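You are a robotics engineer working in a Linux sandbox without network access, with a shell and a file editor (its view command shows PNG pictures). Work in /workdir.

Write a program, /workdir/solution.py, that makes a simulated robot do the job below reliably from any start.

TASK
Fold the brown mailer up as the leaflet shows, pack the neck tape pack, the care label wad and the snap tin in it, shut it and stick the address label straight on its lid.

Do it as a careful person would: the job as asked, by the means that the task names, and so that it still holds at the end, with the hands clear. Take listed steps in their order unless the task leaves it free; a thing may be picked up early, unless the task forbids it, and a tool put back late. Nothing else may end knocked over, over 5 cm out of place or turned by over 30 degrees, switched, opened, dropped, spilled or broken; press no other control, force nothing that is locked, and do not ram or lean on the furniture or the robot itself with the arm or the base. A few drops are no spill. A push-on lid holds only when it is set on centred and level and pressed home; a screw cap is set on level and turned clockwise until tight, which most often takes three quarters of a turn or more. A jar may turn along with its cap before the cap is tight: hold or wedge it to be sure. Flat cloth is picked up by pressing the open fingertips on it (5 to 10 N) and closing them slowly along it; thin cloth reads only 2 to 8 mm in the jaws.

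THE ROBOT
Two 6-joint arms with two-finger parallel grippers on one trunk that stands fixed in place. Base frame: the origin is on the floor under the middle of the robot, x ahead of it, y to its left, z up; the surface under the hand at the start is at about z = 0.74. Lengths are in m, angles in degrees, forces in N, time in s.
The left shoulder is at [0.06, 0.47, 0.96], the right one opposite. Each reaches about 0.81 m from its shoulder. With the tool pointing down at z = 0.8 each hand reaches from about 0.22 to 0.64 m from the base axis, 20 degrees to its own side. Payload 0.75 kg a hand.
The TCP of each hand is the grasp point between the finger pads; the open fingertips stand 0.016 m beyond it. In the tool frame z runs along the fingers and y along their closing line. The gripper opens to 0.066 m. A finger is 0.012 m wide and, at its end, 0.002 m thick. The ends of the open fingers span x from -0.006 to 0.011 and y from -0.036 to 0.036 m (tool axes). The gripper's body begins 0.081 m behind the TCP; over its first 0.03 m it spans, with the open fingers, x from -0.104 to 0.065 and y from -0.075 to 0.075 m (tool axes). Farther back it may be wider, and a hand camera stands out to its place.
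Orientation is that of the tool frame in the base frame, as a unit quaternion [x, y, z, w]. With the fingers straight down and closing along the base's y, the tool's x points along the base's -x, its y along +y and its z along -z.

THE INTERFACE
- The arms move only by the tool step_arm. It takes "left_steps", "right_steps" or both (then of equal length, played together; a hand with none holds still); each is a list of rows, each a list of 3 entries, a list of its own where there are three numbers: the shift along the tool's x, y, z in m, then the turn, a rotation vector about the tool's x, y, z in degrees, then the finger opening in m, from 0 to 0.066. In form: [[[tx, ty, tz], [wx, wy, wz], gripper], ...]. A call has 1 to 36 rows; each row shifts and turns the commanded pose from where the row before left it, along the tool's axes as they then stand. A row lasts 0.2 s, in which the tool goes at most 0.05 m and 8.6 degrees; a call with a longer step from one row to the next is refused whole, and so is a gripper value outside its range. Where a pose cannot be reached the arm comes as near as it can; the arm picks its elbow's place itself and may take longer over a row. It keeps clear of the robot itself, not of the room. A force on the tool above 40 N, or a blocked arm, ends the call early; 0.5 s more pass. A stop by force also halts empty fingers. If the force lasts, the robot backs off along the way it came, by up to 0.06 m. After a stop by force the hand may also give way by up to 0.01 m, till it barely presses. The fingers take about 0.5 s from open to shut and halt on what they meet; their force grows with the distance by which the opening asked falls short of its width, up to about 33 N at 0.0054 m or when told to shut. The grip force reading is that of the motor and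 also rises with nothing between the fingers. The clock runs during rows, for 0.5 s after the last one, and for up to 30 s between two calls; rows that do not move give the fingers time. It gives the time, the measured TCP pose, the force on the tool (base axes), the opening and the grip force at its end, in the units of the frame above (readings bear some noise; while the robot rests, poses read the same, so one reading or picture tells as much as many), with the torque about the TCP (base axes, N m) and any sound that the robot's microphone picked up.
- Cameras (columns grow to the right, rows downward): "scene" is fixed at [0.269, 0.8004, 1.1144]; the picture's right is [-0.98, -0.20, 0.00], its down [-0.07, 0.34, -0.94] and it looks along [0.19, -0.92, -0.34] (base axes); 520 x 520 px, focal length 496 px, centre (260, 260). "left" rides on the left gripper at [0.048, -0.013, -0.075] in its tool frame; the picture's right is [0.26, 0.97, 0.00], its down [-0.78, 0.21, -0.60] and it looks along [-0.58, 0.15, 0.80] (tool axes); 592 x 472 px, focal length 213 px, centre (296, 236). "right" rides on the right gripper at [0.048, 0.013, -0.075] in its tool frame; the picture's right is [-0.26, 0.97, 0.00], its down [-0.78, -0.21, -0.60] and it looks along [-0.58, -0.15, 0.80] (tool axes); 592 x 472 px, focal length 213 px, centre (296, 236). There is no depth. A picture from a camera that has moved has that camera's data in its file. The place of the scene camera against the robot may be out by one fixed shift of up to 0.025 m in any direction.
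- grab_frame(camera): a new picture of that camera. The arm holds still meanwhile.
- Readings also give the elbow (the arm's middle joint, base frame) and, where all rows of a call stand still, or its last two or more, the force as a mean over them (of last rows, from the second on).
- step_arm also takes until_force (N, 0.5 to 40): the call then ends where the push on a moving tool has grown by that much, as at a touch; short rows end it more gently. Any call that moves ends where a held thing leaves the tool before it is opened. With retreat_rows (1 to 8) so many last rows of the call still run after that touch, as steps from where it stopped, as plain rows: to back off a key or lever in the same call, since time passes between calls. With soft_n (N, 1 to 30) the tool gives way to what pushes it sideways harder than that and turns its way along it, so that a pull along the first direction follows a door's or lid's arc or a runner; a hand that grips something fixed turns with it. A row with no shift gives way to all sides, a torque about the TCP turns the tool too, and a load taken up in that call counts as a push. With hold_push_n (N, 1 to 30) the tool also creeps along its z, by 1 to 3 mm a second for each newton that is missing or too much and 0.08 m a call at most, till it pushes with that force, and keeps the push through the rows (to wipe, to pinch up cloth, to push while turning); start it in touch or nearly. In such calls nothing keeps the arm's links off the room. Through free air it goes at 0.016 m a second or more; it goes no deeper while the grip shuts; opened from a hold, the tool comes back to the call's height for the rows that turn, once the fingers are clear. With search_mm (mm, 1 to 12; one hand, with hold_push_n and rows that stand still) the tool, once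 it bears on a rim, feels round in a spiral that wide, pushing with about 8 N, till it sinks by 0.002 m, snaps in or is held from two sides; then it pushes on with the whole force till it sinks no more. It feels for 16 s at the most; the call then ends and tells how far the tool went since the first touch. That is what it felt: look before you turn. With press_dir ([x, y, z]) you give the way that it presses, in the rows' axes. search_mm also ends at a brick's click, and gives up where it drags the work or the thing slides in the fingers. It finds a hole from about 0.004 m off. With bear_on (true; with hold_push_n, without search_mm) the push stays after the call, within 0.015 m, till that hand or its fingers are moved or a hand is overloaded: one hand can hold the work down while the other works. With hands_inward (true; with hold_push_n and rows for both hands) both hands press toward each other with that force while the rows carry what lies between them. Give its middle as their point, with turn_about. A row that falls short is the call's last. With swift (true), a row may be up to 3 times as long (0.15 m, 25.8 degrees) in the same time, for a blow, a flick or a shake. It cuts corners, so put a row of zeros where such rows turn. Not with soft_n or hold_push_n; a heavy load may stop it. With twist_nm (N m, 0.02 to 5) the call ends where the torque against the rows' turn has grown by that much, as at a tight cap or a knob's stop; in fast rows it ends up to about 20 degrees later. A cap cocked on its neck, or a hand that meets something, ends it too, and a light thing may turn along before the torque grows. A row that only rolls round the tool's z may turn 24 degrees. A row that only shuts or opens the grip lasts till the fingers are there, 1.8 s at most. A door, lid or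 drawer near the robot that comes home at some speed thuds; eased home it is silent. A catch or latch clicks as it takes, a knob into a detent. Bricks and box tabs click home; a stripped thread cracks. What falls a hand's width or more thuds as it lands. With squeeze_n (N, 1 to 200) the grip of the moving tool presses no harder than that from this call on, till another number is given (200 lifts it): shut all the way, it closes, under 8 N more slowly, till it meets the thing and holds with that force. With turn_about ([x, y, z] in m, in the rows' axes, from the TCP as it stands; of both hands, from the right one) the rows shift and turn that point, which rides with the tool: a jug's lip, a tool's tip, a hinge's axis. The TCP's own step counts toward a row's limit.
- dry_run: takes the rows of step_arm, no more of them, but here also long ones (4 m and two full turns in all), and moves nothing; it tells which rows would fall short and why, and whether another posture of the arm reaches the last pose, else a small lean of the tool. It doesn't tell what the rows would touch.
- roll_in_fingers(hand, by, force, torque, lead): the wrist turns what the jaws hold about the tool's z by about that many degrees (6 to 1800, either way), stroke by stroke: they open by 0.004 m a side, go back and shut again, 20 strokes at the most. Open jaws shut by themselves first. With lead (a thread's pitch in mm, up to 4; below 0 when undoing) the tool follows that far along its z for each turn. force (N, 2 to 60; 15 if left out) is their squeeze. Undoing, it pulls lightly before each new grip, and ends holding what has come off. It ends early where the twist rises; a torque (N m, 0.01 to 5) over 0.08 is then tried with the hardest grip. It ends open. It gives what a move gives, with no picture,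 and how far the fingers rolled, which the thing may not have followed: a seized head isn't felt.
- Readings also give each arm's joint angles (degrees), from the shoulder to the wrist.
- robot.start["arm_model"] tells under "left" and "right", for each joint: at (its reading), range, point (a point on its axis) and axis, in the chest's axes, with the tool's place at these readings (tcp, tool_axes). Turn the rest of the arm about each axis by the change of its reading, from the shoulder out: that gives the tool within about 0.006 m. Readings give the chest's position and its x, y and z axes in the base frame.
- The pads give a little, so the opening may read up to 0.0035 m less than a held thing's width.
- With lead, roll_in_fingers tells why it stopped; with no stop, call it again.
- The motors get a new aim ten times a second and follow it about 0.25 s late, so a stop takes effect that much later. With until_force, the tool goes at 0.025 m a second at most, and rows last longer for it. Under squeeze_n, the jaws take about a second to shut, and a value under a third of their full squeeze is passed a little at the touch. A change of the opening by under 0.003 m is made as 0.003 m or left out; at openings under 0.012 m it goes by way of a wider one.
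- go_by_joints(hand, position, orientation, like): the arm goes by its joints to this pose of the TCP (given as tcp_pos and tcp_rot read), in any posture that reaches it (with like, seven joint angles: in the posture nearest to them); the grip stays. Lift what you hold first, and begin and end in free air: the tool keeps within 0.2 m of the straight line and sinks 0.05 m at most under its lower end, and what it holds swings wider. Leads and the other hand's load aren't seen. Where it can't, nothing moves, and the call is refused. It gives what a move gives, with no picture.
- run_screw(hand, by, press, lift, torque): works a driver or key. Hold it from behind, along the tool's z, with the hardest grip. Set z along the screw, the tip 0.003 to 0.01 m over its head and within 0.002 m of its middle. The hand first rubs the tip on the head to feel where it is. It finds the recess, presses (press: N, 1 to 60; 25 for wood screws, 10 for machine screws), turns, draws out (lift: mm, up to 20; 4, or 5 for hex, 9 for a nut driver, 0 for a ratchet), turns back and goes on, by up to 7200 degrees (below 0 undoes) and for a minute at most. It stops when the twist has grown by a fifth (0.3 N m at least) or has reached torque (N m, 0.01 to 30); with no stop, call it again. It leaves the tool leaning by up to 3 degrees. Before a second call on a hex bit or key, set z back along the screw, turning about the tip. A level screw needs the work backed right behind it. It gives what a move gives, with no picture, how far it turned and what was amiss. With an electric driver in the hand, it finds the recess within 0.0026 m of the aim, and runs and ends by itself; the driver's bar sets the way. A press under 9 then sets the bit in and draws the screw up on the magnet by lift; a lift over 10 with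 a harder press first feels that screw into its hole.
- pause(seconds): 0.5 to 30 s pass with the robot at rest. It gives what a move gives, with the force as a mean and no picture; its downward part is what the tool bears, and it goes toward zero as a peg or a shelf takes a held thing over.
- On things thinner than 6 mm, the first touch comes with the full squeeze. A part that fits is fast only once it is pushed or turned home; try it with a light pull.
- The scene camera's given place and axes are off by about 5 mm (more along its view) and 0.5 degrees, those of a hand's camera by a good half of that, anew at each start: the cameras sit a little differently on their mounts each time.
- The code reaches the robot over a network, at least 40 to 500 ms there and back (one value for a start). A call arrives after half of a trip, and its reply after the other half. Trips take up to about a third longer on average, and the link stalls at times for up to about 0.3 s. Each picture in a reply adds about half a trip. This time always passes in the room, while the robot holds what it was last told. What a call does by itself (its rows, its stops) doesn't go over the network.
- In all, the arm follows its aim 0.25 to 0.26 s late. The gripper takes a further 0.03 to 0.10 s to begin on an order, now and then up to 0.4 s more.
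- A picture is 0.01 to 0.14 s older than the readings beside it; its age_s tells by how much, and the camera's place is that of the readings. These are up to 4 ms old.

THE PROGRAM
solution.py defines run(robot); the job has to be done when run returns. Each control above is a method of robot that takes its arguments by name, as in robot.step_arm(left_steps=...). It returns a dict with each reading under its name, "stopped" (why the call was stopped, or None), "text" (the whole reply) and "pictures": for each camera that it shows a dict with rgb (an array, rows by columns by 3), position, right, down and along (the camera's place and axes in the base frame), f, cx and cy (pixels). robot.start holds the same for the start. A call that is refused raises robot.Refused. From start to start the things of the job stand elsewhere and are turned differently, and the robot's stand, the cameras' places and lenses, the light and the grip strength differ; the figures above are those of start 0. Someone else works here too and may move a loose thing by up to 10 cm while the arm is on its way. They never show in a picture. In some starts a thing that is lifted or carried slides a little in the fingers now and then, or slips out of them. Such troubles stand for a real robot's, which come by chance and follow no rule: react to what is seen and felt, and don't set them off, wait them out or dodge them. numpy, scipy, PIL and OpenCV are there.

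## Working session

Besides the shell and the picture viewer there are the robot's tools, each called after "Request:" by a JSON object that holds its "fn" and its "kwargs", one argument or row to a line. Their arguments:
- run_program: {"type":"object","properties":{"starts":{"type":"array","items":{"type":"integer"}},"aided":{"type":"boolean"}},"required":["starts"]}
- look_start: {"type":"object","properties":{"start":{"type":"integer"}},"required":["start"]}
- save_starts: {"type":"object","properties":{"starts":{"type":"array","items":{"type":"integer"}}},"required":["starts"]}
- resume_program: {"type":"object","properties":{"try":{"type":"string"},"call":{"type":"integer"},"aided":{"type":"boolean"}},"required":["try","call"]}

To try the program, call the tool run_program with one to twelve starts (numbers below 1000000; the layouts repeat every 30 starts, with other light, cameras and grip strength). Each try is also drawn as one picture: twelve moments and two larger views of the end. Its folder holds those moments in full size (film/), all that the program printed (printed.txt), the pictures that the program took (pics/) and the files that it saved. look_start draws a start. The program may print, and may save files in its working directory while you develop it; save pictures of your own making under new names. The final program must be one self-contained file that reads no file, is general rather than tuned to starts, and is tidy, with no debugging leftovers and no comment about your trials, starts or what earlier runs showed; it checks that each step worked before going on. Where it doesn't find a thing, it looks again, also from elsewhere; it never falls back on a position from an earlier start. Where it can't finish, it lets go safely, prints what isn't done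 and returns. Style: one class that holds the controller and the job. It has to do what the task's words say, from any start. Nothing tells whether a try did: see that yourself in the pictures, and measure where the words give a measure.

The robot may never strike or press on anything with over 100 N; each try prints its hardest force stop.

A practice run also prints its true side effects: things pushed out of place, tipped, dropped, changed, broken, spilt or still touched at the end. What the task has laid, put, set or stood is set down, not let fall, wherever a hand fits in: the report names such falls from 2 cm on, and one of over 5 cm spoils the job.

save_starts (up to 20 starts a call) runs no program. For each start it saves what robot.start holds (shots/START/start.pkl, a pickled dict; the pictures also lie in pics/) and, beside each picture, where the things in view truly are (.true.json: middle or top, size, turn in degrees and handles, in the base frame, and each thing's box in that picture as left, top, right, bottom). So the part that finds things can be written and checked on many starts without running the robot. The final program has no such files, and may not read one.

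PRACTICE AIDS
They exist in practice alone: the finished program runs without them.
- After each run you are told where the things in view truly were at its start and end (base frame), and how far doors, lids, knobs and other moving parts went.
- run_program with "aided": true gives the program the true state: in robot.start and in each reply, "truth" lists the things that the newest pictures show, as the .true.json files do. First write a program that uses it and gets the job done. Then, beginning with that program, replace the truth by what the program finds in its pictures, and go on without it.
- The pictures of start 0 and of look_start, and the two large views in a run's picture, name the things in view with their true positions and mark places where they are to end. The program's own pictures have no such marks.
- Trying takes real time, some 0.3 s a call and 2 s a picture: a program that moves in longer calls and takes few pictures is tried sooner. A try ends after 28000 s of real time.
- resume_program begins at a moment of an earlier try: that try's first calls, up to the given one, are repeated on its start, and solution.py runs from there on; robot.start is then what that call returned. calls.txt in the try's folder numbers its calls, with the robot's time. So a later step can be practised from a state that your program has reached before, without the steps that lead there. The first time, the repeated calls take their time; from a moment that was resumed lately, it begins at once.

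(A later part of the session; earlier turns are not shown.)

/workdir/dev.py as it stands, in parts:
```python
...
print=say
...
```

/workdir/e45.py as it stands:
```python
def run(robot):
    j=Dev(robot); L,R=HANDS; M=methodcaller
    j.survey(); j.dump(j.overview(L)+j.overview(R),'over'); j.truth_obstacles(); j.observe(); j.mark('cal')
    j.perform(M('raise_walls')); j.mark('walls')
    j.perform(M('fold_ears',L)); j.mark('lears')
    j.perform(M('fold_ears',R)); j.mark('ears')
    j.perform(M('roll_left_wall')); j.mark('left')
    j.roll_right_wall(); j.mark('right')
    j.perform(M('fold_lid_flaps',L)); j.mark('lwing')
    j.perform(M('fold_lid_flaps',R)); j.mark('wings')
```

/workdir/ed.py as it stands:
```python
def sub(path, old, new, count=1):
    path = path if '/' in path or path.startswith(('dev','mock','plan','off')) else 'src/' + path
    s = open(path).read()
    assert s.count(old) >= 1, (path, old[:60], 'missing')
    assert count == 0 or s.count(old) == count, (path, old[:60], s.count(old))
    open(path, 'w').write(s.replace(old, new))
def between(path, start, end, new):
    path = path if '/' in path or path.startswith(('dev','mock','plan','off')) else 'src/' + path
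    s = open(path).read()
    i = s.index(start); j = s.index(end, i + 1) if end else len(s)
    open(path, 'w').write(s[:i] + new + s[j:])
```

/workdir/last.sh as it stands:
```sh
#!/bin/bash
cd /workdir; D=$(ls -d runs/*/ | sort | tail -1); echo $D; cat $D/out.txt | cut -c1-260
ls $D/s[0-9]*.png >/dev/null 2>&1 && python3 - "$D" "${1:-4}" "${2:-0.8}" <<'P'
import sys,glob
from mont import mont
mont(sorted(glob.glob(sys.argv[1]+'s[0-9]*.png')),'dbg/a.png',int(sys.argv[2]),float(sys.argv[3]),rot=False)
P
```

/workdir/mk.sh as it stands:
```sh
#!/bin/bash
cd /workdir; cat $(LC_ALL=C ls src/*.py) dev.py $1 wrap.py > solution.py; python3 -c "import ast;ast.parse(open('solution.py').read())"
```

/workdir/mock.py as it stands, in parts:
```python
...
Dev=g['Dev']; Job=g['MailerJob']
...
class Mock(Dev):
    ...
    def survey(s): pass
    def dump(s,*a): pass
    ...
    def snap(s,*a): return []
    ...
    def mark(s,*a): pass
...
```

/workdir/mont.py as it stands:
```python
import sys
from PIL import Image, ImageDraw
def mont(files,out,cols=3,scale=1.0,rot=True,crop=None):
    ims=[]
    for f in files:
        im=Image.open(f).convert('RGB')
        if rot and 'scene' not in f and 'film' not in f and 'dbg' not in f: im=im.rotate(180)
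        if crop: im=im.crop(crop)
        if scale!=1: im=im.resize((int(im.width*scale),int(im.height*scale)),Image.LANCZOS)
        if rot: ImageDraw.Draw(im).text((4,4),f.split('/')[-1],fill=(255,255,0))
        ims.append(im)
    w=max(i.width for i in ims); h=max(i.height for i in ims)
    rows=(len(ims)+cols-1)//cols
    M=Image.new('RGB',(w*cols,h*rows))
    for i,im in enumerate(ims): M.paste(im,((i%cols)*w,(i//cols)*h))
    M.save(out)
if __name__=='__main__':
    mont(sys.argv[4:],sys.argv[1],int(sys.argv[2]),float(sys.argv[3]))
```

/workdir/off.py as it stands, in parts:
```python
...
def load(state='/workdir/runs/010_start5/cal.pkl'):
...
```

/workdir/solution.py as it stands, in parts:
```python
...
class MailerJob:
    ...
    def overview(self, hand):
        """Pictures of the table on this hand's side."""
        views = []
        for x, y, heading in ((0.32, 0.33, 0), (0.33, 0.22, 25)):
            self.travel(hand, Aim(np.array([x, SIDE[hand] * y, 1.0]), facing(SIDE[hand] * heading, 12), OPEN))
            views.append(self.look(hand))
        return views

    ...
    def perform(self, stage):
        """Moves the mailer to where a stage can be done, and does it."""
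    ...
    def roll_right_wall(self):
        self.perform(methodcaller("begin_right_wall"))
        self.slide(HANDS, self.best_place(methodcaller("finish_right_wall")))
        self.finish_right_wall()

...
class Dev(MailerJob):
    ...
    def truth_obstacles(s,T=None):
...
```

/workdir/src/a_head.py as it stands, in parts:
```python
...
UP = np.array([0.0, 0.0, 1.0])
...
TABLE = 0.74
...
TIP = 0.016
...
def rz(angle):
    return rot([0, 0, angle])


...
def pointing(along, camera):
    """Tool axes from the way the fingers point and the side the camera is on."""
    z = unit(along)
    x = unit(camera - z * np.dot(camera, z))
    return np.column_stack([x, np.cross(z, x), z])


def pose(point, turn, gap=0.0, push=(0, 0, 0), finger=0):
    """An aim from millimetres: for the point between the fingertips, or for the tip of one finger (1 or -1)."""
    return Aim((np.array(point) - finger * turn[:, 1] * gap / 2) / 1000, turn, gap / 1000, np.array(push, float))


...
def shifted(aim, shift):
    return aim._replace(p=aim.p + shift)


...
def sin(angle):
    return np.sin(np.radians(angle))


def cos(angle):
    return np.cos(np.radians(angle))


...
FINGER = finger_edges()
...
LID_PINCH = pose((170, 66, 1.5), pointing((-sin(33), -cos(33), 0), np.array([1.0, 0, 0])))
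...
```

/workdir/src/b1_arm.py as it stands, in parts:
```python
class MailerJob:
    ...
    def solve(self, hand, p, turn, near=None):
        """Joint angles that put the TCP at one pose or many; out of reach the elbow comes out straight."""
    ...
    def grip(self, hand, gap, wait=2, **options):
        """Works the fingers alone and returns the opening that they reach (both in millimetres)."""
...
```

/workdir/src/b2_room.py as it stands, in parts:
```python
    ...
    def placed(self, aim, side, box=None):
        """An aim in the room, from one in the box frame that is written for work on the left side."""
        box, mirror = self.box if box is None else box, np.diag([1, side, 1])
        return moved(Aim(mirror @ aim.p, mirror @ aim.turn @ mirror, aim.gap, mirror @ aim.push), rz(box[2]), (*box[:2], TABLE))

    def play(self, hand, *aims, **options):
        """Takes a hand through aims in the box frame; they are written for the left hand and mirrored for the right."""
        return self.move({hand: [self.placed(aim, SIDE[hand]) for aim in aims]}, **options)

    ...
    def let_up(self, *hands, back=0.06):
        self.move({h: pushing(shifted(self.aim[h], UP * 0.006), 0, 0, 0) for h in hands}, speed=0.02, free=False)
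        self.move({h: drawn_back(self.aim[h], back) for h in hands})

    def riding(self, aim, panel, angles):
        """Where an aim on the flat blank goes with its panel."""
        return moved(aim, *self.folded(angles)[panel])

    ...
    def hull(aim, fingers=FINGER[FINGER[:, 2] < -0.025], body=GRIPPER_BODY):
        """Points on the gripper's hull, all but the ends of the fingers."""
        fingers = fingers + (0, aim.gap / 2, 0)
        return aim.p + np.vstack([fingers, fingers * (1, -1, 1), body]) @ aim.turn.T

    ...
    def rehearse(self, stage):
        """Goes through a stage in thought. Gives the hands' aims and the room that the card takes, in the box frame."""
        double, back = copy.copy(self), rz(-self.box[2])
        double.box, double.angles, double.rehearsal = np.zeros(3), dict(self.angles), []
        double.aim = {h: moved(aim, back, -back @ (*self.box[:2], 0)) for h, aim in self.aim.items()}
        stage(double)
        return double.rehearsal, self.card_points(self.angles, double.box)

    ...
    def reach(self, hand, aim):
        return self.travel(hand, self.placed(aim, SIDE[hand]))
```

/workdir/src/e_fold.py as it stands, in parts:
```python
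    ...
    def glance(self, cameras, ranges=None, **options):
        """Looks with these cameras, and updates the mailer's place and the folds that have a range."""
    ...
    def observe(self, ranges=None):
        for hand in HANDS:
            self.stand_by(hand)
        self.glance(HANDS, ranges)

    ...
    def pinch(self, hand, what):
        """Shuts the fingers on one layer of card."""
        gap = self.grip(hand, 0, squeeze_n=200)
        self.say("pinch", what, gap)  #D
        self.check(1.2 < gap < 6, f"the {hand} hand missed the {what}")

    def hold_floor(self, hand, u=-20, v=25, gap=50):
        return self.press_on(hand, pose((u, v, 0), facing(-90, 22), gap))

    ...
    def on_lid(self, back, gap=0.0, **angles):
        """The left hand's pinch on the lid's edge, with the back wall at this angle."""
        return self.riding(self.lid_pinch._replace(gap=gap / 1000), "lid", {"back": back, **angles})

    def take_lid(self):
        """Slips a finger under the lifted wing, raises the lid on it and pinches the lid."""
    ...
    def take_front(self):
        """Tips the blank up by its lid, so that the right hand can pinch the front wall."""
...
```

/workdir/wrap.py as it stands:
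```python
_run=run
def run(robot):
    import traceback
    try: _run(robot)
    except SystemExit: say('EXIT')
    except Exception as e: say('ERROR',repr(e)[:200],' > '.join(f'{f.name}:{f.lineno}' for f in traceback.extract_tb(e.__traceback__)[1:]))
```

Request:
{"fn": "run_program", "kwargs": {
  "starts": [8],
  "aided": true
}}

```text
start 8: the program ran to its end; ended at 150 s after 90 calls; force stops 0; side effects: tp box is still touched; picture: runs/081_start8/film.png
truly, at the start (base frame, m): brown mailer middle [0.306, -0.032, 0.741], turned -86.0 degrees; neck tape pack middle [0.463, 0.302, 0.756], turned 174.0 degrees; brown mailer inside top [0.31, -0.031, 0.743], turned -86.0 degrees; care label wad middle [0.471, 0.439, 0.757], turned -179.0 degrees; snap tin middle [0.463, 0.373, 0.757], turned 177.0 degrees; address label middle [0.412, -0.296, 0.816], turned -70.0 degrees; trim board middle [0.467, 0.37, 0.744], turned 177.0 degrees; brown mailer back wall middle [0.394, -0.026, 0.741], turned to -0.0 degrees (shut 90.0, open 0.0); brown mailer right back ear middle [0.4, -0.141, 0.741], turned to 0.0 degrees (shut 90.0, open 0.0); brown mailer right outer wall middle [0.314, -0.156, 0.741], turned to -0.0 degrees (shut 90.0, open 0.0); brown mailer lid middle [0.48, -0.021, 0.741], turned to -0.0 degrees (shut 90.0, open 0.0); brown mailer front wall middle [0.219, -0.037, 0.741], turned to 0.0 degrees (shut 90.0, open 0.0); brown mailer left back ear middle [0.385, 0.089, 0.741], turned to 0.0 degrees (shut 90.0, open 0.0); brown mailer left outer wall middle [0.298, 0.093, 0.741], turned to -0.0 degrees (shut 90.0, open 0.0); brown mailer right wall top middle [0.317, -0.191, 0.741], turned to 0.0 degrees (shut 90.0, open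 0.0); brown mailer right lid wing middle [0.488, -0.126, 0.741], turned to 0.0 degrees (shut 90.0, open 0.0)
truly, at the end (base frame, m): brown mailer middle [0.321, 0.027, 0.741], turned -92.0 degrees; neck tape pack middle [0.463, 0.302, 0.756], turned 174.0 degrees; brown mailer inside top [0.325, 0.027, 0.743], turned -92.0 degrees; care label wad middle [0.471, 0.439, 0.757], turned -179.0 degrees; snap tin middle [0.463, 0.373, 0.757], turned 177.0 degrees; address label middle [0.412, -0.296, 0.816], turned -70.0 degrees; brown mailer front wall middle [0.234, 0.029, 0.742], turned to 0.0 degrees (shut 90.0, open 0.0); brown mailer right outer wall middle [0.318, -0.098, 0.742], turned to 0.0 degrees (shut 90.0, open 0.0); brown mailer right front ear middle [0.232, -0.086, 0.742], turned to 0.0 degrees (shut 90.0, open 0.0); brown mailer left lid wing middle [0.499, 0.12, 0.758], turned to 46.6 degrees (shut 90.0, open 0.0); brown mailer left back ear middle [0.411, 0.14, 0.742], turned to 0.0 degrees (shut 90.0, open 0.0); brown mailer back wall middle [0.41, 0.025, 0.742], turned to 0.1 degrees (shut 90.0, open 0.0); brown mailer right wall top middle [0.317, -0.133, 0.742], turned to 0.0 degrees (shut 90.0, open 0.0); brown mailer right back ear middle [0.405, -0.09, 0.742], turned to 0.1 degrees (shut 90.0, open 0.0); brown mailer lid middle [0.496, 0.022, 0.742], turned to -0.1 degrees (shut 90.0, open 0.0); brown mailer left outer wall middle [0.325, 0.152, 0.742], turned to 0.0 degrees (shut 90.0, open 0.0)
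truly, parts that move: brown mailer back wall turns from 90 (shut) to 0 (open) degrees: -0 at the start, -0 to 0.1 on the way, 0.1 at the end; brown mailer right back ear turns from 90 (shut) to 0 (open) degrees: 0 at the start, 0 to 0.1 on the way, 0.1 at the end; brown mailer right outer wall turns from 90 (shut) to 0 (open) degrees: -0 at the start, -0 to -0 on the way, 0 at the end; brown mailer lid turns from 90 (shut) to 0 (open) degrees: -0 at the start, -0.1 to -0 on the way, -0.1 at the end; brown mailer front wall turns from 90 (shut) to 0 (open) degrees: 0 at the start, 0 to 0 on the way, 0 at the end; brown mailer left back ear turns from 90 (shut) to 0 (open) degrees: 0 at the start, 0 to 0 on the way, 0 at the end; brown mailer left outer wall turns from 90 (shut) to 0 (open) degrees: -0 at the start, -0 to -0 on the way, 0 at the end; brown mailer right wall top turns from 90 (shut) to 0 (open) degrees: 0 at the start, 0 to 0 on the way, 0 at the end
```

```bash
cd /workdir && ./last.sh 4 0.7
```

```text
runs/081_start8/
    calibrated 11 [0.9 0.8 0.5 0.9 1.9 0.9 1.7 1.1 0.9 1.4 0.8] [304.7 -33.7   4.2]
[50] see box [0.306, -0.032, 0.741] 4 t0  | l[-18.6 191.9 170.5] F[ 3 -4 -1] r[ -17.3 -187.   171.1] F[ 7  3 -2]
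      fit [304.1 -35.9   4.1] {}
MARK cal call 50 t 79.2
    shift left [ 0.3 -0.   4.1] [0.3 0.  0. ] {'card': 21, 'way': 20, 'right room': 9, 'right ease': 15, 'left room': 17, 'left ease': 11}
[62] see box [0.319, 0.029, 0.742] 1 t0  | l[-12.8 206.1 169.1] F[ 6 -4 -2] r[ -19.4 -173.2  169.1] F[1 0 4]
      fit [316.1  24.3   0.9] {}
    STAGE operator.methodcaller('raise_walls') [0.3 0.  0.9] {'card': 19, 'way': 31, 'right room': 9, 'right ease': 14, 'left room': 11, 'left ease': 9}
[68] see box [0.318, 0.029, 0.742] 1 t0  | l[180.6 120.6  48.2] F[-9  7  1] r[161.6 -33.3   6.7] F[ 7  8 14]
      fit [317.6  26.3   1.1] {}
[76] see box [0.319, 0.029, 0.742] 0 t0 lw=21 | l[183.2 103.9  71.8] F[10 -8 -3] r[161.9 -33.3   6.7] F[ 1  1 16]
      fit [317.7  26.    0.9] {'left wing': 20.5}
[88] see box [0.321, 0.027, 0.741] -2 t0 lw=47 | l[ 58.9  60.1 120.4] F[ 7 -5 -4] r[-25.9 -28.7   5.6] F[-4 -5 18]
      fit [319.2  25.6  -0.9] {}
    pinch lid 0.0
ERROR Setback('the left hand missed the lid') run:1539 > perform:1452 > raise_walls:1110 > take_lid:1038 > pinch:946 > check:940
```

View /workdir/dbg/a.png

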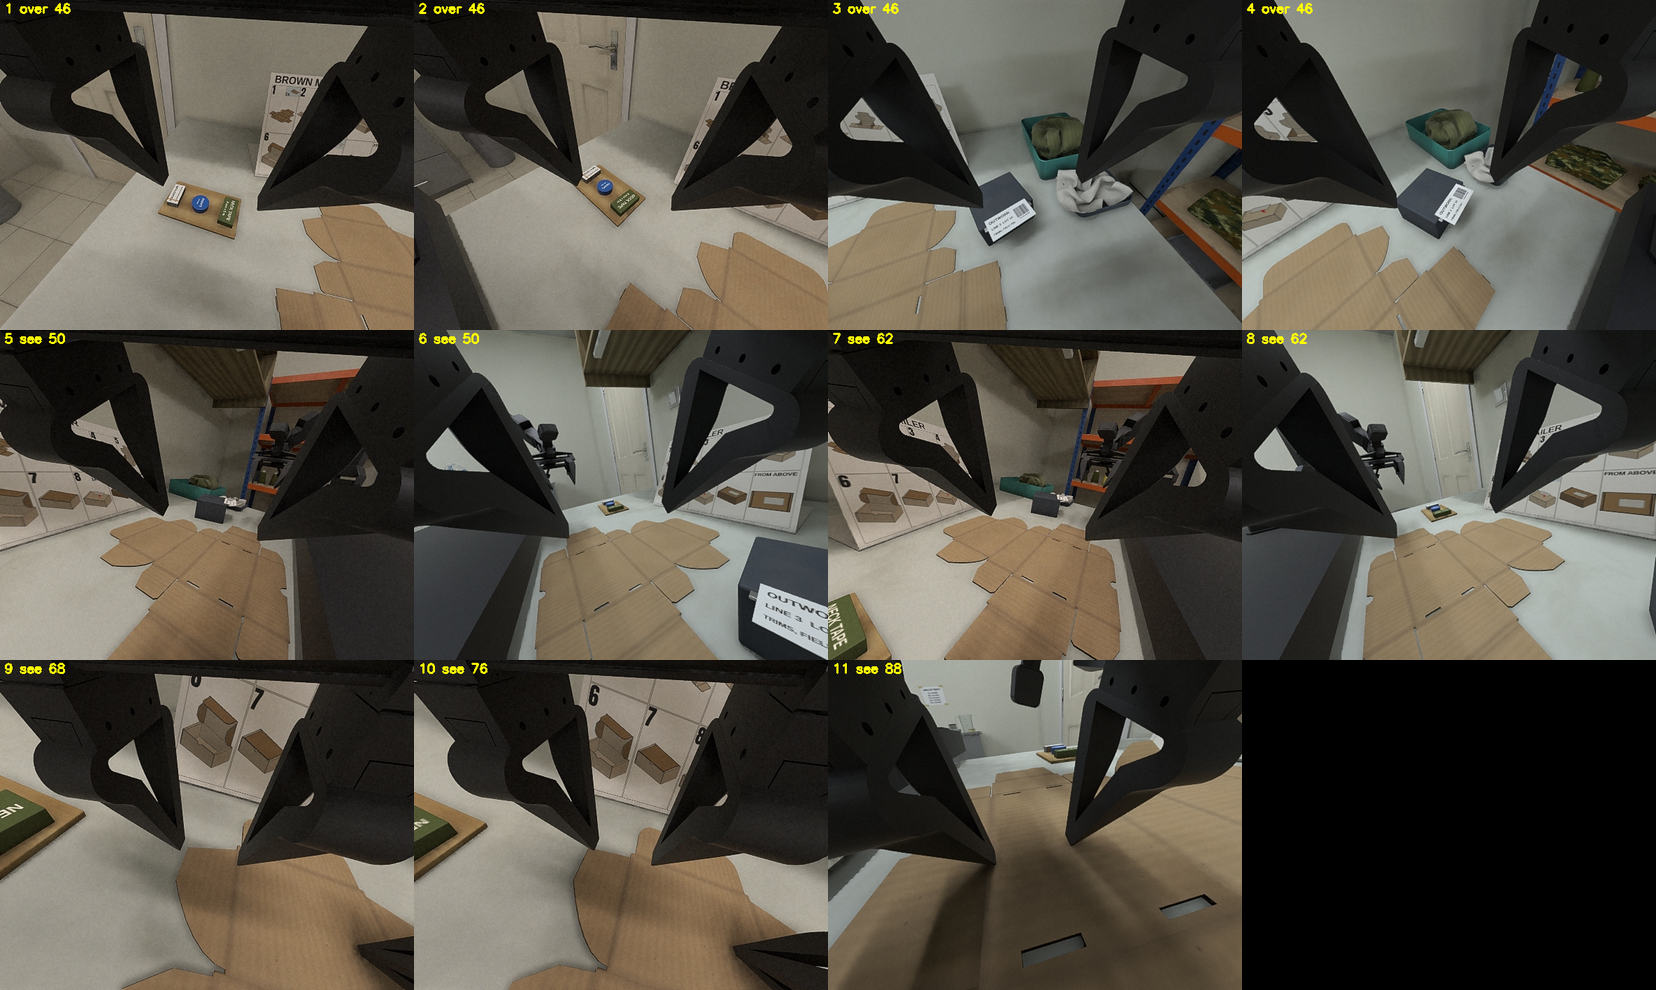

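```bash
cd /workdir && python3 - <<'E'
from ed import *
between('e_fold.py','    def take_lid(','    def take_front(','''    def take_lid(self):
        """Pinches the lifted wing, raises the lid by it, and slides the fingers on until they hold the lid itself."""
        def on_wing(back, wing, gap=0.0):
            turn = pointing((-sin(20), -cos(20), 0), np.array([1.0, 0, 0]))
            return self.riding(pose((176, 103, 1.5), turn, gap), "left wing", {"back": back, "left wing": wing})

        self.lid_pinch, astride = LID_PINCH, on_wing(0, 55, 40)
        self.hold_floor("right", -25)
        self.reach("left", shifted(astride, (0.004, 0.04, 0.04)))
        self.play("left", shifted(astride, (0.004, 0.034, 0)), speed=0.08)
        self.play("left", astride, speed=0.05)
        self.pinch("left", "lid's wing")
        self.play("left", *[on_wing(*stage) for stage in ((10, 49), (22, 40), (35, 29), (48, 16), (60, 3))], speed=0.07, free=False)
        self.angles.update({"back": 60, "left wing": 3})
        self.glance(["right"])
        self.grip("left", 12)
        self.play("left", self.on_lid(64, 12), speed=0.04, free=False)
        self.pinch("left", "lid")
        self.angles.update({"back": 64, "lid": 0, "left wing": 4})
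        self.let_up("right")

''')
E
python3 mock.py e45.py 2>&1 | cut -c1-200 | grep 'take_lid\|FAIL\|ok'; ./mk.sh e45.py
cat > last.sh <<'E'
#!/bin/bash
# last.sh [n runs] : prints logs of the last n tries
cd /workdir; for D in $(ls -d runs/*/ | sort | tail -${1:-1}); do echo "=== $D"; cat $D/out.txt | cut -c1-230; done
E
cat > pic.sh <<'E'
#!/bin/bash
# pic.sh TRY first last [cols scale]
cd /workdir; python3 - "$@" <<'P'
import sys,glob
from mont import mont
a=sys.argv[1:]; F=sorted(glob.glob(f'runs/{a[0]}*/s[0-9]*.png'))
if ',' in a[1]: F=[F[int(i)-1] for i in a[1].split(',') if i]
else:
    i,j=int(a[1]),int(a[2]); F=F[i:] if i<0 else F[i-1:j]
mont(F,'dbg/a.png',int(a[3]) if len(a)>3 else 4,float(a[4]) if len(a)>4 else 0.7,rot=False)
P
E
chmod +x last.sh pic.sh
```

```text
  line 4>perform>raise_walls>take_lid `self.reach("left", shifted(astride, (0.004, 0.04, 0.04)))` left ease(j5)=3
  line 4>perform>raise_walls>take_lid `self.play("left", shifted(astride, (0.004, 0.034, 0)), speed` left ease(j5)=4
  line 4>perform>raise_walls>take_lid `self.play("left", astride, speed=0.05)` left ease(j5)=2
mock ok
```

```bash
cd /workdir && cat > t5.py <<'E'
from off import load
import numpy as np
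g,j=load(); globals().update({k:v for k,v in g.items() if not k.startswith('_') and k not in('print','say')})
for box in ((0.32,0.04,0),(0.32,-0.02,0),(0.32,0.1,-5)):
  j.box=np.array(box)
  for s in (0,8,14,20):
    o=''
    for b,w in ((0,55),(22,40),(35,29),(48,16),(60,3)):
        a=j.placed(j.riding(pose((176,103,1.5),pointing((-sin(s),-cos(s),0),np.array([1.,0,0])),0),'left wing',{'back':b,'left wing':w}),1)
        o+=f"{j.solve('left',a.p-TIP*a.turn[:,2],a.turn).round().astype(int)[2:]} low{1000*(j.hull(a,FINGER[FINGER[:,2]<-0.06])[:,2].min()-TABLE):.0f} "
    print(box,s,o)
E
python3 t5.py
```

```text
(0.32, 0.04, 0) 0 [ 85  48  44 172] low55 [107  96  37 110] low52 [114 114  51  81] low42 [114 115  68  64] low17 [109 107  81  53] low1 
(0.32, 0.04, 0) 8 [ 75  44  56 176] low51 [100  78  42 127] low59 [108  98  49  95] low55 [110 103  63  73] low32 [107  99  75  60] low15 
(0.32, 0.04, 0) 14 [ 67  42  65 179] low47 [ 94  68  48 136] low64 [103  86  51 105] low62 [107  94  61  81] low44 [105  92  72  66] low28 
(0.32, 0.04, 0) 20 [  58   41   75 -178] low42 [ 88  60  54 144] low68 [ 98  76  53 115] low68 [103  85  61  89] low56 [102  85  70  72] low40 
(0.32, -0.02, 0) 0 [  75   44   44 -178] low55 [ 99  97  32 117] low52 [107 119  45  83] low42 [108 121  63  65] low17 [104 114  76  55] low1 
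(0.32, -0.02, 0) 8 [  65   42   57 -175] low51 [ 93  77  38 134] low59 [102 101  44  99] low55 [105 109  58  76] low32 [102 105  70  62] low15 
(0.32, -0.02, 0) 14 [  55   41   67 -173] low47 [ 86  67  45 144] low64 [ 97  88  46 111] low62 [101  99  56  84] low44 [99 98 67 69] low28 
(0.32, -0.02, 0) 20 [  43   41   77 -169] low42 [ 80  59  52 152] low68 [ 91  77  49 121] low68 [97 88 56 94] low56 [97 90 65 76] low40 
(0.32, 0.1, -5) 0 [ 85  46  50 165] low55 [106  86  45 111] low52 [112 100  57  85] low42 [111 101  73  68] low17 [106  95  86  57] low1 
(0.32, 0.1, -5) 8 [ 75  42  62 169] low51 [ 99  71  50 125] low59 [106  86  57  97] low55 [107  91  70  76] low32 [103  88  81  63] low15 
(0.32, 0.1, -5) 14 [ 67  39  71 173] low47 [ 92  62  55 133] low64 [101  77  58 106] low62 [103  83  69  83] low44 [101  82  79  68] low28 
(0.32, 0.1, -5) 20 [ 57  38  81 175] low42 [ 86  55  62 140] low68 [ 96  68  61 114] low68 [99 76 69 90] low56 [99 76 77 73] low40 
```

```bash
cd /workdir && python3 - <<'E'
from ed import *
sub('e_fold.py','''        def on_wing(back, wing, gap=0.0):
            turn = pointing((-sin(20), -cos(20), 0), np.array([1.0, 0, 0]))
            return self.riding(pose((176, 103, 1.5), turn, gap), "left wing", {"back": back, "left wing": wing})

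        self.lid_pinch, astride = LID_PINCH, on_wing(0, 55, 40)
''','''        def on_wing(back, wing, gap=0.0, twist=0):
            turn = pointing((-sin(15), -cos(15), 0), np.array([1.0, 0, 0])) @ rz(twist)
            return self.riding(pose((176, 104, 1.5), turn, gap), "left wing", {"back": back, "left wing": wing})

        self.lid_pinch, astride = LID_PINCH, on_wing(0, 55, 40, twist=22)
''')
sub('e_fold.py','''        self.pinch("left", "lid's wing")
        self.play("left", *[on_wing(*stage) for stage in ((10, 49), (22, 40), (35, 29), (48, 16), (60, 3))], speed=0.07, free=False)
''','''        self.grip("left", 5)
        self.play("left", on_wing(6, 52, 3, twist=12), on_wing(14, 46), speed=0.04, free=False)
        self.pinch("left", "lid's wing")
        self.play("left", *[on_wing(*stage) for stage in ((24, 39), (35, 29), (48, 17), (60, 6))], speed=0.07, free=False)
''')
sub('e_fold.py','{"back": 60, "left wing": 3}','{"back": 60, "left wing": 6}')
E
python3 mock.py e45.py 2>&1 | cut -c1-200 | grep 'take_lid\|FAIL\|ok'; cat > t5.py <<'E'
from off import load
import numpy as np
g,j=load(); globals().update({k:v for k,v in g.items() if not k.startswith('_') and k not in('print','say')})
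j.box=np.array((0.32,-0.02,0)); A,_=j.rehearse(lambda j:j.take_lid())
for h,a in A:
    if h=='left':
        a=j.placed(shifted(a,-UP*TABLE),1); print(j.solve('left',a.p-TIP*a.turn[:,2],a.turn).round().astype(int), round(1000*(j.hull(a,FINGER)[:,2].min()-TABLE),1),end=' | ')
E
python3 t5.py
```

```text
mock ok
[ 25  53  61  40  71 163] 46.0 | [ 26  58  60  41  68 161] 6.0 | [ 29  61  54  41  68 166] 6.0 | [ 27  58  58  41  68 162] 6.0 | [ 29  48  76  54  51 164] 44.1 | [ 29  57  59  43  64 167] 23.1 | [ 25  41 102  98  64  69] 33.9 | [ 26  40 101  97  55  86] 47.9 | [ 28  40  96  86  46 112] 63.2 | [ 29  43  88  68  45 141] 59.9 | [30 43 85 74 62 89] 64.4 | [27 42 96 89 62 77] 45.4 | 
```

```bash
cd /workdir && ./mk.sh e45.py
```

```text
(no output)
```

Request:
{"fn": "run_program", "kwargs": {
  "starts": [8],
  "aided": true
}}

```text
start 8: the program ran to its end; ended at 180 s after 106 calls; force stops 0; side effects: tp box left dust is still touched; picture: runs/082_start8/film.png
truly, at the start (base frame, m): brown mailer middle [0.306, -0.032, 0.741], turned -86.0 degrees; neck tape pack middle [0.463, 0.302, 0.756], turned 174.0 degrees; brown mailer inside top [0.31, -0.031, 0.743], turned -86.0 degrees; care label wad middle [0.471, 0.439, 0.757], turned -179.0 degrees; snap tin middle [0.463, 0.373, 0.757], turned 177.0 degrees; address label middle [0.412, -0.296, 0.816], turned -70.0 degrees; trim board middle [0.467, 0.37, 0.744], turned 177.0 degrees; brown mailer back wall middle [0.394, -0.026, 0.741], turned to -0.0 degrees (shut 90.0, open 0.0); brown mailer right back ear middle [0.4, -0.141, 0.741], turned to 0.0 degrees (shut 90.0, open 0.0); brown mailer right outer wall middle [0.314, -0.156, 0.741], turned to -0.0 degrees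 (shut 90.0, open 0.0); brown mailer lid middle [0.48, -0.021, 0.741], turned to -0.0 degrees (shut 90.0, open 0.0); brown mailer front wall middle [0.219, -0.037, 0.741], turned to 0.0 degrees (shut 90.0, open 0.0); brown mailer left back ear middle [0.385, 0.089, 0.741], turned to 0.0 degrees (shut 90.0, open 0.0); brown mailer left outer wall middle [0.298, 0.093, 0.741], turned to -0.0 degrees (shut 90.0, open 0.0); brown mailer right wall top middle [0.317, -0.191, 0.741], turned to 0.0 degrees (shut 90.0, open 0.0); brown mailer right lid wing middle [0.488, -0.126, 0.741], turned to 0.0 degrees (shut 90.0, open 0.0)
truly, at the end (base frame, m): brown mailer middle [0.315, -0.014, 0.84], turned -98.0 degrees; neck tape pack middle [0.463, 0.302, 0.756], turned 174.0 degrees; brown mailer inside top [0.319, -0.014, 0.841], turned -98.0 degrees; care label wad middle [0.471, 0.439, 0.757], turned -179.0 degrees; snap tin middle [0.463, 0.373, 0.757], turned 177.0 degrees; address label middle [0.412, -0.296, 0.816], turned -70.0 degrees; brown mailer left lid wing middle [0.474, 0.079, 0.899], turned to 9.9 degrees (shut 90.0, open 0.0); brown mailer front wall middle [0.228, -0.002, 0.849], turned to 0.8 degrees (shut 90.0, open 0.0); brown mailer left back ear middle [0.408, 0.091, 0.841], turned to 1.4 degrees (shut 90.0, open 0.0); brown mailer right front ear middle [0.214, -0.115, 0.861], turned to -1.5 degrees (shut 90.0, open 0.0); brown mailer lid middle [0.463, -0.025, 0.908], turned to -2.9 degrees (shut 90.0, open 0.0); brown mailer tuck flap middle [0.529, -0.028, 0.958], turned to 0.0 degrees (shut 90.0, open 0.0); brown mailer back wall middle [0.395, -0.023, 0.855], turned to 45.7 degrees (shut 90.0, open 0.0); brown mailer left front ear middle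 [0.244, 0.112, 0.836], turned to 1.2 degrees (shut 90.0, open 0.0); brown mailer left outer wall middle [0.331, 0.109, 0.826], turned to 0.7 degrees (shut 90.0, open 0.0); brown mailer left wall top middle [0.336, 0.143, 0.822], turned to 1.3 degrees (shut 90.0, open 0.0)
truly, parts that move: brown mailer back wall turns from 90 (shut) to 0 (open) degrees: -0 at the start, -0 to 127.1 on the way, 45.7 at the end; brown mailer right back ear turns from 90 (shut) to 0 (open) degrees: 0 at the start, 0 to 0 on the way, 0 at the end; brown mailer right outer wall turns from 90 (shut) to 0 (open) degrees: -0 at the start, -0.4 to 0.2 on the way, -0.4 at the end; brown mailer lid turns from 90 (shut) to 0 (open) degrees: -0 at the start, -2.9 to 12.8 on the way, -2.9 at the end; brown mailer front wall turns from 90 (shut) to 0 (open) degrees: 0 at the start, 0 to 1.1 on the way, 0.8 at the end; brown mailer left back ear turns from 90 (shut) to 0 (open) degrees: 0 at the start, 0 to 1.4 on the way, 1.4 at the end; brown mailer left outer wall turns from 90 (shut) to 0 (open) degrees: -0 at the start, -0 to 0.7 on the way, 0.7 at the end; brown mailer right wall top turns from 90 (shut) to 0 (open) degrees: 0 at the start, -1.2 to 0 on the way, -1.2 at the end
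```

```bash
cd /workdir && ./last.sh | tail -n +12
```

```text
[77] see box [0.32, 0.026, 0.742] 1 t0 lw=21 | l[182.  101.2  70.2] F[ 9 -7 -2] r[161.3 -33.7   6.8] F[ 1  1 16]
      fit [319.5  24.    1.3] {'left wing': 20.1}
    pinch lid's wing 2.0
[92] see box [0.321, 0.025, 0.741] 0 t0 B=52 L=9 lw=10 | l[121.1 111.2 107. ] F[2 4 3] r[-23.2 -26.8   5.5] F[ 1 -1 16]
      fit [318.7  23.6   0.1] {}
    pinch lid 2.5
[100] 138 box [0.28, -0.025, 0.741] -20 t0 F=1? B=127 L=-3 lw=18 | l[-17.7  62.1  88.8] F[ 0  0 13] r[ -21.6 -190.4  169.9] F[ 5  4 -2]
[104] see box [0.314, -0.014, 0.84] -8 t9 F=1 B=46 L=-3 lw=10 | l[151.1  73.2 157.4] F[-12   4   2] r[-122.1  -62.2  195.8] F[ 0 -7  2]
      fit [311.9  25.   -3.3] {'floor': 5.2, 'back': 40.1, 'lift': 98.6}
  text 105 right hand out of reach, approached as far as the arm can: row 7 (row 7: the arm would meet the robot's body; short by 0.01 m and 3.0 degrees)
    pinch front wall 0.0
ERROR Setback('the right hand missed the front wall') run:1543 > perform:1456 > raise_walls:1115 > take_front:1061 > pinch:946 > check:940
```

```bash
cd /workdir && ./pic.sh 082 -4 0 4 0.75; cat runs/050_start5/out.txt | cut -c1-200 | head; cat runs/082_start8/calls.txt | sed -n 92,106p | cut -c1-150
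```

```text
[81] 138 box [0.318, 0.028, 0.741] -1 t0 F=1 B=132 L=-8 lw=6 | l[-18.6  58.3  88.3] F[ 0 -4 12] r[ -22.1 -192.4  167.2] F[ 4  4 -2]
[85] see box [0.334, 0.037, 0.848] 0 t20 F=1 B=58 L=-1 lw=6 | l[145.6  69.3 156. ] F[-7  2  1] r[-131.7  -50.4  196.9] F[ 0 -9  0]
      fit [332.2  38.5  -0. ] {'floor': 20.6, 'back': 57.1, 'lift': 88.2}
    pinch right 0.0025
MARK front call 87 t 153.4
[90] 105 box [0.332, 0.039, 0.742] 0 t0 F=102 B=62 L=-5 ro=1 lw=6 | l[116.2  69.2  97.6] F[ 9 -3 -5] r[-43.1 -39.9  46.9] F[-4 -8  5]
[95] front deep box [0.338, 0.036, 0.742] 1 t0 F=140 B=66 L=-7 rfe=-8 lw=5 | l[115.8  68.5 100.2] F[ 5 -1 -5] r[  6.4 -45.1  26.3] F[-3  4 12]
MARK raised call 97 t 178.2
[102] back deep box [0.312, 0.037, 0.742] -2 t0 F=83 B=141 L=-44 lfe=-1 lbe=-10 rfe=-1? lw=7 | l[-10.   66.7  84. ] F[-2 -4 14] r[ -17.8 -194.2  169.8] F[ 3  2 -1]
[109] see box [0.326, 0.037, 0.741] 1 t0 F=83? B=76? L=-20? lfe=-1 rfe=-1 lw=13 | l[-18.3 190.9 169.3] F[ 6 -2 -1] r[ -19.9 -192.5  170.8] F[ 1 -1 -2]
92 152.1 s grab_frame
93 153.4 s step_arm
94 155.8 s step_arm
95 157.1 s step_arm
96 158.1 s step_arm
97 159.4 s step_arm
98 162.0 s step_arm
99 165.9 s step_arm
100 166.0 s grab_frame
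101 170.0 s step_arm
102 175.9 s step_arm
103 176.0 s grab_frame
104 176.3 s grab_frame
105 178.6 s step_arm
106 180.0 s step_arm
```

View /workdir/dbg/a.png

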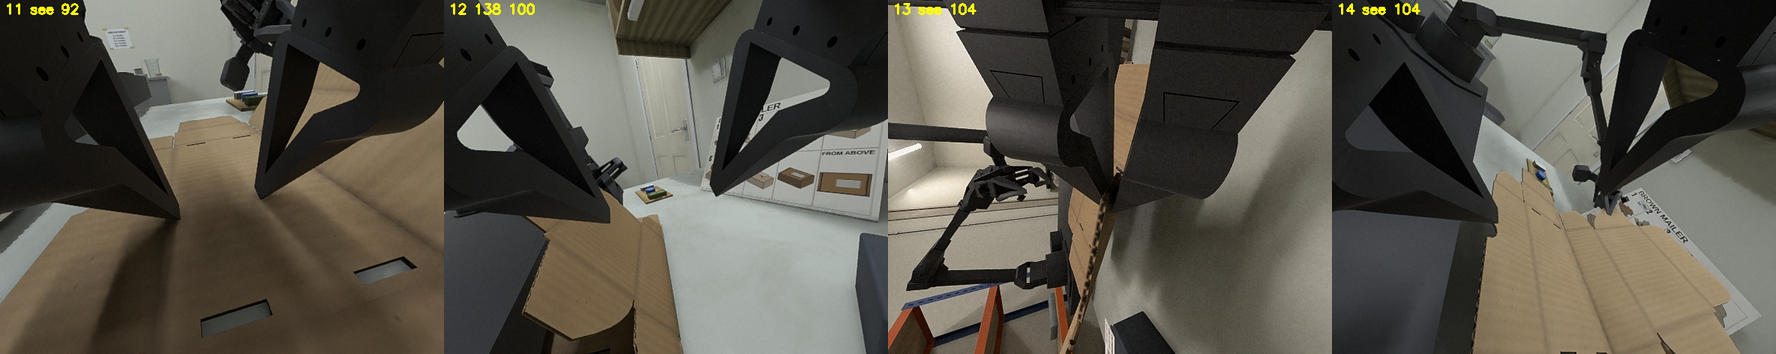

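```bash
cd /workdir && python3 - <<'E'
from ed import *
between('e_fold.py','    def take_lid(','    def take_front(','''    def take_lid(self):
        """Pinches the lifted wing and raises the lid by it until it stays up; then pinches the lid itself."""
        def on_wing(back, lid, wing, gap=0.0, twist=0):
            turn = pointing((-sin(15), -cos(15), 0), np.array([1.0, 0, 0])) @ rz(twist)
            return self.riding(pose((176, 104, 1.5), turn, gap), "left wing", {"back": back, "lid": lid, "left wing": wing})

        self.lid_pinch, astride = LID_PINCH, on_wing(0, 0, 55, 40, twist=22)
        self.hold_floor("right", -30)
        self.reach("left", shifted(astride, (0.004, 0.04, 0.04)))
        self.play("left", shifted(astride, (0.004, 0.034, 0)), speed=0.08)
        self.play("left", astride, speed=0.05)
        self.grip("left", 5)
        self.play("left", on_wing(6, 0, 52, 3, twist=12), on_wing(14, 0, 46), speed=0.04, free=False)
        self.pinch("left", "lid's wing")
        self.play("left", *[on_wing(back, -max(0, back - 60) / 2.5, max(20, 56 - 0.7 * back)) for back in (25, 40, 55, 70, 85, 100)],
                  speed=0.07, free=False, wait=15)
        self.snap("up", "right")  #D
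        self.play("left", on_wing(80, -6, 20), on_wing(60, 0, 20), speed=0.07, free=False)
        self.grip("left", 56)
        self.angles.update({"back": 55, "left wing": 20})
        self.glance(["right"], {"back": (35, 75)})
        self.play("left", self.on_lid(self.angles["back"] + 3, 56), speed=0.05)
        self.play("left", self.on_lid(64, 30), speed=0.05)
        self.pinch("left", "lid")
        self.angles.update({"back": 64, "lid": 0, "left wing": 4})
        self.glance(["right"], {"back": (58, 70)})
        self.let_up("right")

''')
E
python3 mock.py e45.py 2>&1 | cut -c1-200 | grep 'take_lid\|FAIL\|ok'; ./mk.sh e45.py; cat > seq.py <<'E'
STEPS=[('walls',lambda j:j.perform(methodcaller('raise_walls'))),('lears',lambda j:j.perform(methodcaller('fold_ears','left'))),('ears',lambda j:j.perform(methodcaller('fold_ears','right'))),
 ('left',lambda j:j.perform(methodcaller('roll_left_wall'))),('right',lambda j:j.roll_right_wall()),('lwing',lambda j:j.perform(methodcaller('fold_lid_flaps','left'))),('wings',lambda j:j.perform(methodcaller('fold_lid_flaps','right')))]
def go(robot,state=None,last=None):
    j=Dev(robot,state); names=[n for n,_ in STEPS]
    if state is None:
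        j.survey(); j.dump(j.overview('left')+j.overview('right'),'over'); j.truth_obstacles(); j.observe(); j.mark('cal')
    at=_os.path.basename(state or 'cal.pkl')[:-4]
    for n,f in STEPS[names.index(at)+1 if at in names else 0:]:
        f(j); j.mark(n)
        if n==last: break
    return j
E
cat > go.sh <<'E'
#!/bin/bash
# go.sh [TRY mark [last]] : builds solution.py that goes on from that mark
cd /workdir; cp seq.py e_go.py
if [ -n "$1" ]; then S="'$(ls -d /workdir/runs/$1*)/$2.pkl'"; grep "MARK $2 " runs/$1*/out.txt; else S=None; fi
L=None; [ -n "$3" ] && L="'$3'"
echo "def run(robot): go(robot,$S,$L)" >> e_go.py; ./mk.sh e_go.py
E
chmod +x go.sh; ./go.sh 082 cal
```

```text
mock ok
MARK cal call 50 t 79.5
```

Request:
{"fn": "resume_program", "kwargs": {
  "try": "082_start8",
  "call": 50,
  "aided": true
}}

```text
start 8: the program ran to its end; ended at 127 s after 29 calls; force stops 0; side effects: none; picture: runs/083_start8/film.png
truly, at the start (base frame, m): brown mailer middle [0.306, -0.032, 0.741], turned -86.0 degrees; neck tape pack middle [0.463, 0.302, 0.756], turned 174.0 degrees; brown mailer inside top [0.31, -0.031, 0.743], turned -86.0 degrees; care label wad middle [0.471, 0.439, 0.757], turned -179.0 degrees; snap tin middle [0.463, 0.373, 0.757], turned 177.0 degrees; address label middle [0.412, -0.296, 0.816], turned -70.0 degrees; trim board middle [0.467, 0.37, 0.744], turned 177.0 degrees; brown mailer back wall middle [0.394, -0.026, 0.741], turned to -0.0 degrees (shut 90.0, open 0.0); brown mailer right back ear middle [0.4, -0.141, 0.741], turned to 0.0 degrees (shut 90.0, open 0.0); brown mailer right outer wall middle [0.314, -0.156, 0.741], turned to -0.0 degrees (shut 90.0, open 0.0); brown mailer lid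 middle [0.48, -0.021, 0.741], turned to -0.0 degrees (shut 90.0, open 0.0); brown mailer front wall middle [0.219, -0.037, 0.741], turned to 0.0 degrees (shut 90.0, open 0.0); brown mailer left back ear middle [0.385, 0.089, 0.741], turned to 0.0 degrees (shut 90.0, open 0.0); brown mailer left outer wall middle [0.298, 0.093, 0.741], turned to -0.0 degrees (shut 90.0, open 0.0); brown mailer right wall top middle [0.317, -0.191, 0.741], turned to 0.0 degrees (shut 90.0, open 0.0); brown mailer right lid wing middle [0.488, -0.126, 0.741], turned to 0.0 degrees (shut 90.0, open 0.0)
truly, at the end (base frame, m): brown mailer middle [0.321, 0.027, 0.742], turned -89.0 degrees; neck tape pack middle [0.463, 0.302, 0.756], turned 174.0 degrees; brown mailer inside top [0.325, 0.027, 0.743], turned -89.0 degrees; care label wad middle [0.471, 0.439, 0.757], turned -179.0 degrees; snap tin middle [0.463, 0.373, 0.757], turned 177.0 degrees; address label middle [0.412, -0.296, 0.816], turned -70.0 degrees; brown mailer left lid wing middle [0.495, 0.134, 0.744], turned to 7.2 degrees (shut 90.0, open 0.0); brown mailer right lid wing middle [0.497, -0.076, 0.742], turned to 0.1 degrees (shut 90.0, open 0.0); brown mailer right back ear middle [0.409, -0.087, 0.742], turned to 0.0 degrees (shut 90.0, open 0.0); brown mailer lid middle [0.495, 0.029, 0.741], turned to 0.0 degrees (shut 90.0, open 0.0); brown mailer back wall middle [0.409, 0.028, 0.742], turned to -0.0 degrees (shut 90.0, open 0.0); brown mailer left back ear middle [0.406, 0.143, 0.742], turned to 0.0 degrees (shut 90.0, open 0.0); brown mailer tuck flap middle [0.578, 0.03, 0.742], turned to 0.0 degrees (shut 90.0, open 0.0); brown mailer right outer wall middle [0.322, -0.098, 0.742], turned to 0.0 degrees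 (shut 90.0, open 0.0); brown mailer right wall top middle [0.323, -0.133, 0.742], turned to 0.0 degrees (shut 90.0, open 0.0); brown mailer left outer wall middle [0.32, 0.152, 0.742], turned to 0.0 degrees (shut 90.0, open 0.0)
truly, parts that move: brown mailer back wall turns from 90 (shut) to 0 (open) degrees: -0 at the start, -0 to -0 on the way, -0 at the end; brown mailer right back ear turns from 90 (shut) to 0 (open) degrees: 0 at the start, 0 to 0 on the way, 0 at the end; brown mailer right outer wall turns from 90 (shut) to 0 (open) degrees: -0 at the start, -0 to -0 on the way, 0 at the end; brown mailer lid turns from 90 (shut) to 0 (open) degrees: -0 at the start, -0 to -0 on the way, 0 at the end; brown mailer front wall turns from 90 (shut) to 0 (open) degrees: 0 at the start, 0 to 0 on the way, 0 at the end; brown mailer left back ear turns from 90 (shut) to 0 (open) degrees: 0 at the start, 0 to 0 on the way, 0 at the end; brown mailer left outer wall turns from 90 (shut) to 0 (open) degrees: -0 at the start, -0 to -0 on the way, 0 at the end; brown mailer right wall top turns from 90 (shut) to 0 (open) degrees: 0 at the start, 0 to 0 on the way, 0 at the end
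```

```bash
cd /workdir && ./last.sh | tail -n +9
```

```text
      fit [320.   24.2   1.2] {'left wing': 7.1}
ERROR Setback("the lid's wing did not lift") run:1556 > go:1553 > <lambda>:1545 > perform:1461 > raise_walls:1118 > lift_wing:1017 > check:940
```

```bash
cd /workdir && ./last.sh; ./last.sh 2 | sed -n 6,13p; cat runs/083_start8/calls.txt | cut -c1-100 | tail -14 | tr '\n' ';'; ls runs/083_start8/film | head -20;  ./pic.sh 083 -2 0 4 1.0
```

```text
=== runs/083_start8/
    shift left [ 0.3 -0.   4. ] [0.3 0.  0. ] {'card': 21, 'way': 20, 'right room': 9, 'right ease': 15, 'left room': 17, 'left ease': 13}
[62] see box [0.32, 0.026, 0.742] 1 t0  | l[-11.6 209.9 170. ] F[ 5 -3 -2] r[ -23.3 -169.7  169.7] F[1 0 4]
      fit [317.4  21.2   1.6] {}
    STAGE operator.methodcaller('raise_walls') [0.3 0.  1.6] {'card': 19, 'way': 31, 'right room': 9, 'right ease': 14, 'left room': 11, 'left ease': 12}
[68] see box [0.32, 0.026, 0.742] 1 t0  | l[180.1 122.1  49.5] F[-9  6  1] r[161.2 -34.1   6.7] F[ 2  3 18]
      fit [319.2  23.1   1.8] {}
[77] see box [0.321, 0.027, 0.742] 1 t0 lw=7 | l[180.2 104.2  68.8] F[ 9 -7 -3] r[161.4 -34.5   6.4] F[ 1  2 17]
      fit [320.   24.2   1.2] {'left wing': 7.1}
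ERROR Setback("the lid's wing did not lift") run:1556 > go:1553 > <lambda>:1545 > perform:1461 > raise_walls:1118 > lift_wing:1017 > check:940
    shift left [ 0.3 -0.   4. ] [0.3 0.  0. ] {'card': 21, 'way': 20, 'left room': 17, 'left ease': 13, 'right room': 9, 'right ease': 15}
[62] see box [0.32, 0.026, 0.742] 1 t0  | l[-12.  210.3 170. ] F[ 5 -2 -1] r[ -21.6 -169.8  169.9] F[1 1 4]
      fit [317.3  21.2   1.4] {}
    STAGE operator.methodcaller('raise_walls') [0.3 0.  1.4] {'card': 19, 'way': 31, 'left room': 11, 'left ease': 12, 'right room': 9, 'right ease': 14}
[68] see box [0.32, 0.026, 0.742] 1 t0  | l[181.  121.3  48.7] F[-10   7   1] r[161.7 -33.9   7. ] F[ 1  2 15]
      fit [319.   23.6   1.6] {}
[77] see box [0.32, 0.026, 0.742] 1 t0 lw=21 | l[182.  101.2  70.2] F[ 9 -7 -2] r[161.3 -33.7   6.8] F[ 1  1 16]
      fit [319.5  24.    1.3] {'left wing': 20.1}
66 108.7 s step_arm;67 113.0 s step_arm;68 113.1 s grab_frame;69 114.7 s step_arm;70 115.8 s step_arm;71 116.8 s step_arm;72 117.9 s step_arm;73 119.3 s step_arm;74 120.6 s step_arm;75 123.2 s step_arm;76 124.5 s step_arm;77 124.6 s grab_frame;78 125.8 s step_arm;79 127.1 s step_arm;00_0s.png
01_12s.png
02_24s.png
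03_36s.png
04_50s.png
05_61s.png
06_68s.png
07_80s.png
08_93s.png
09_105s.png
10_119s.png
11_127s.png
```

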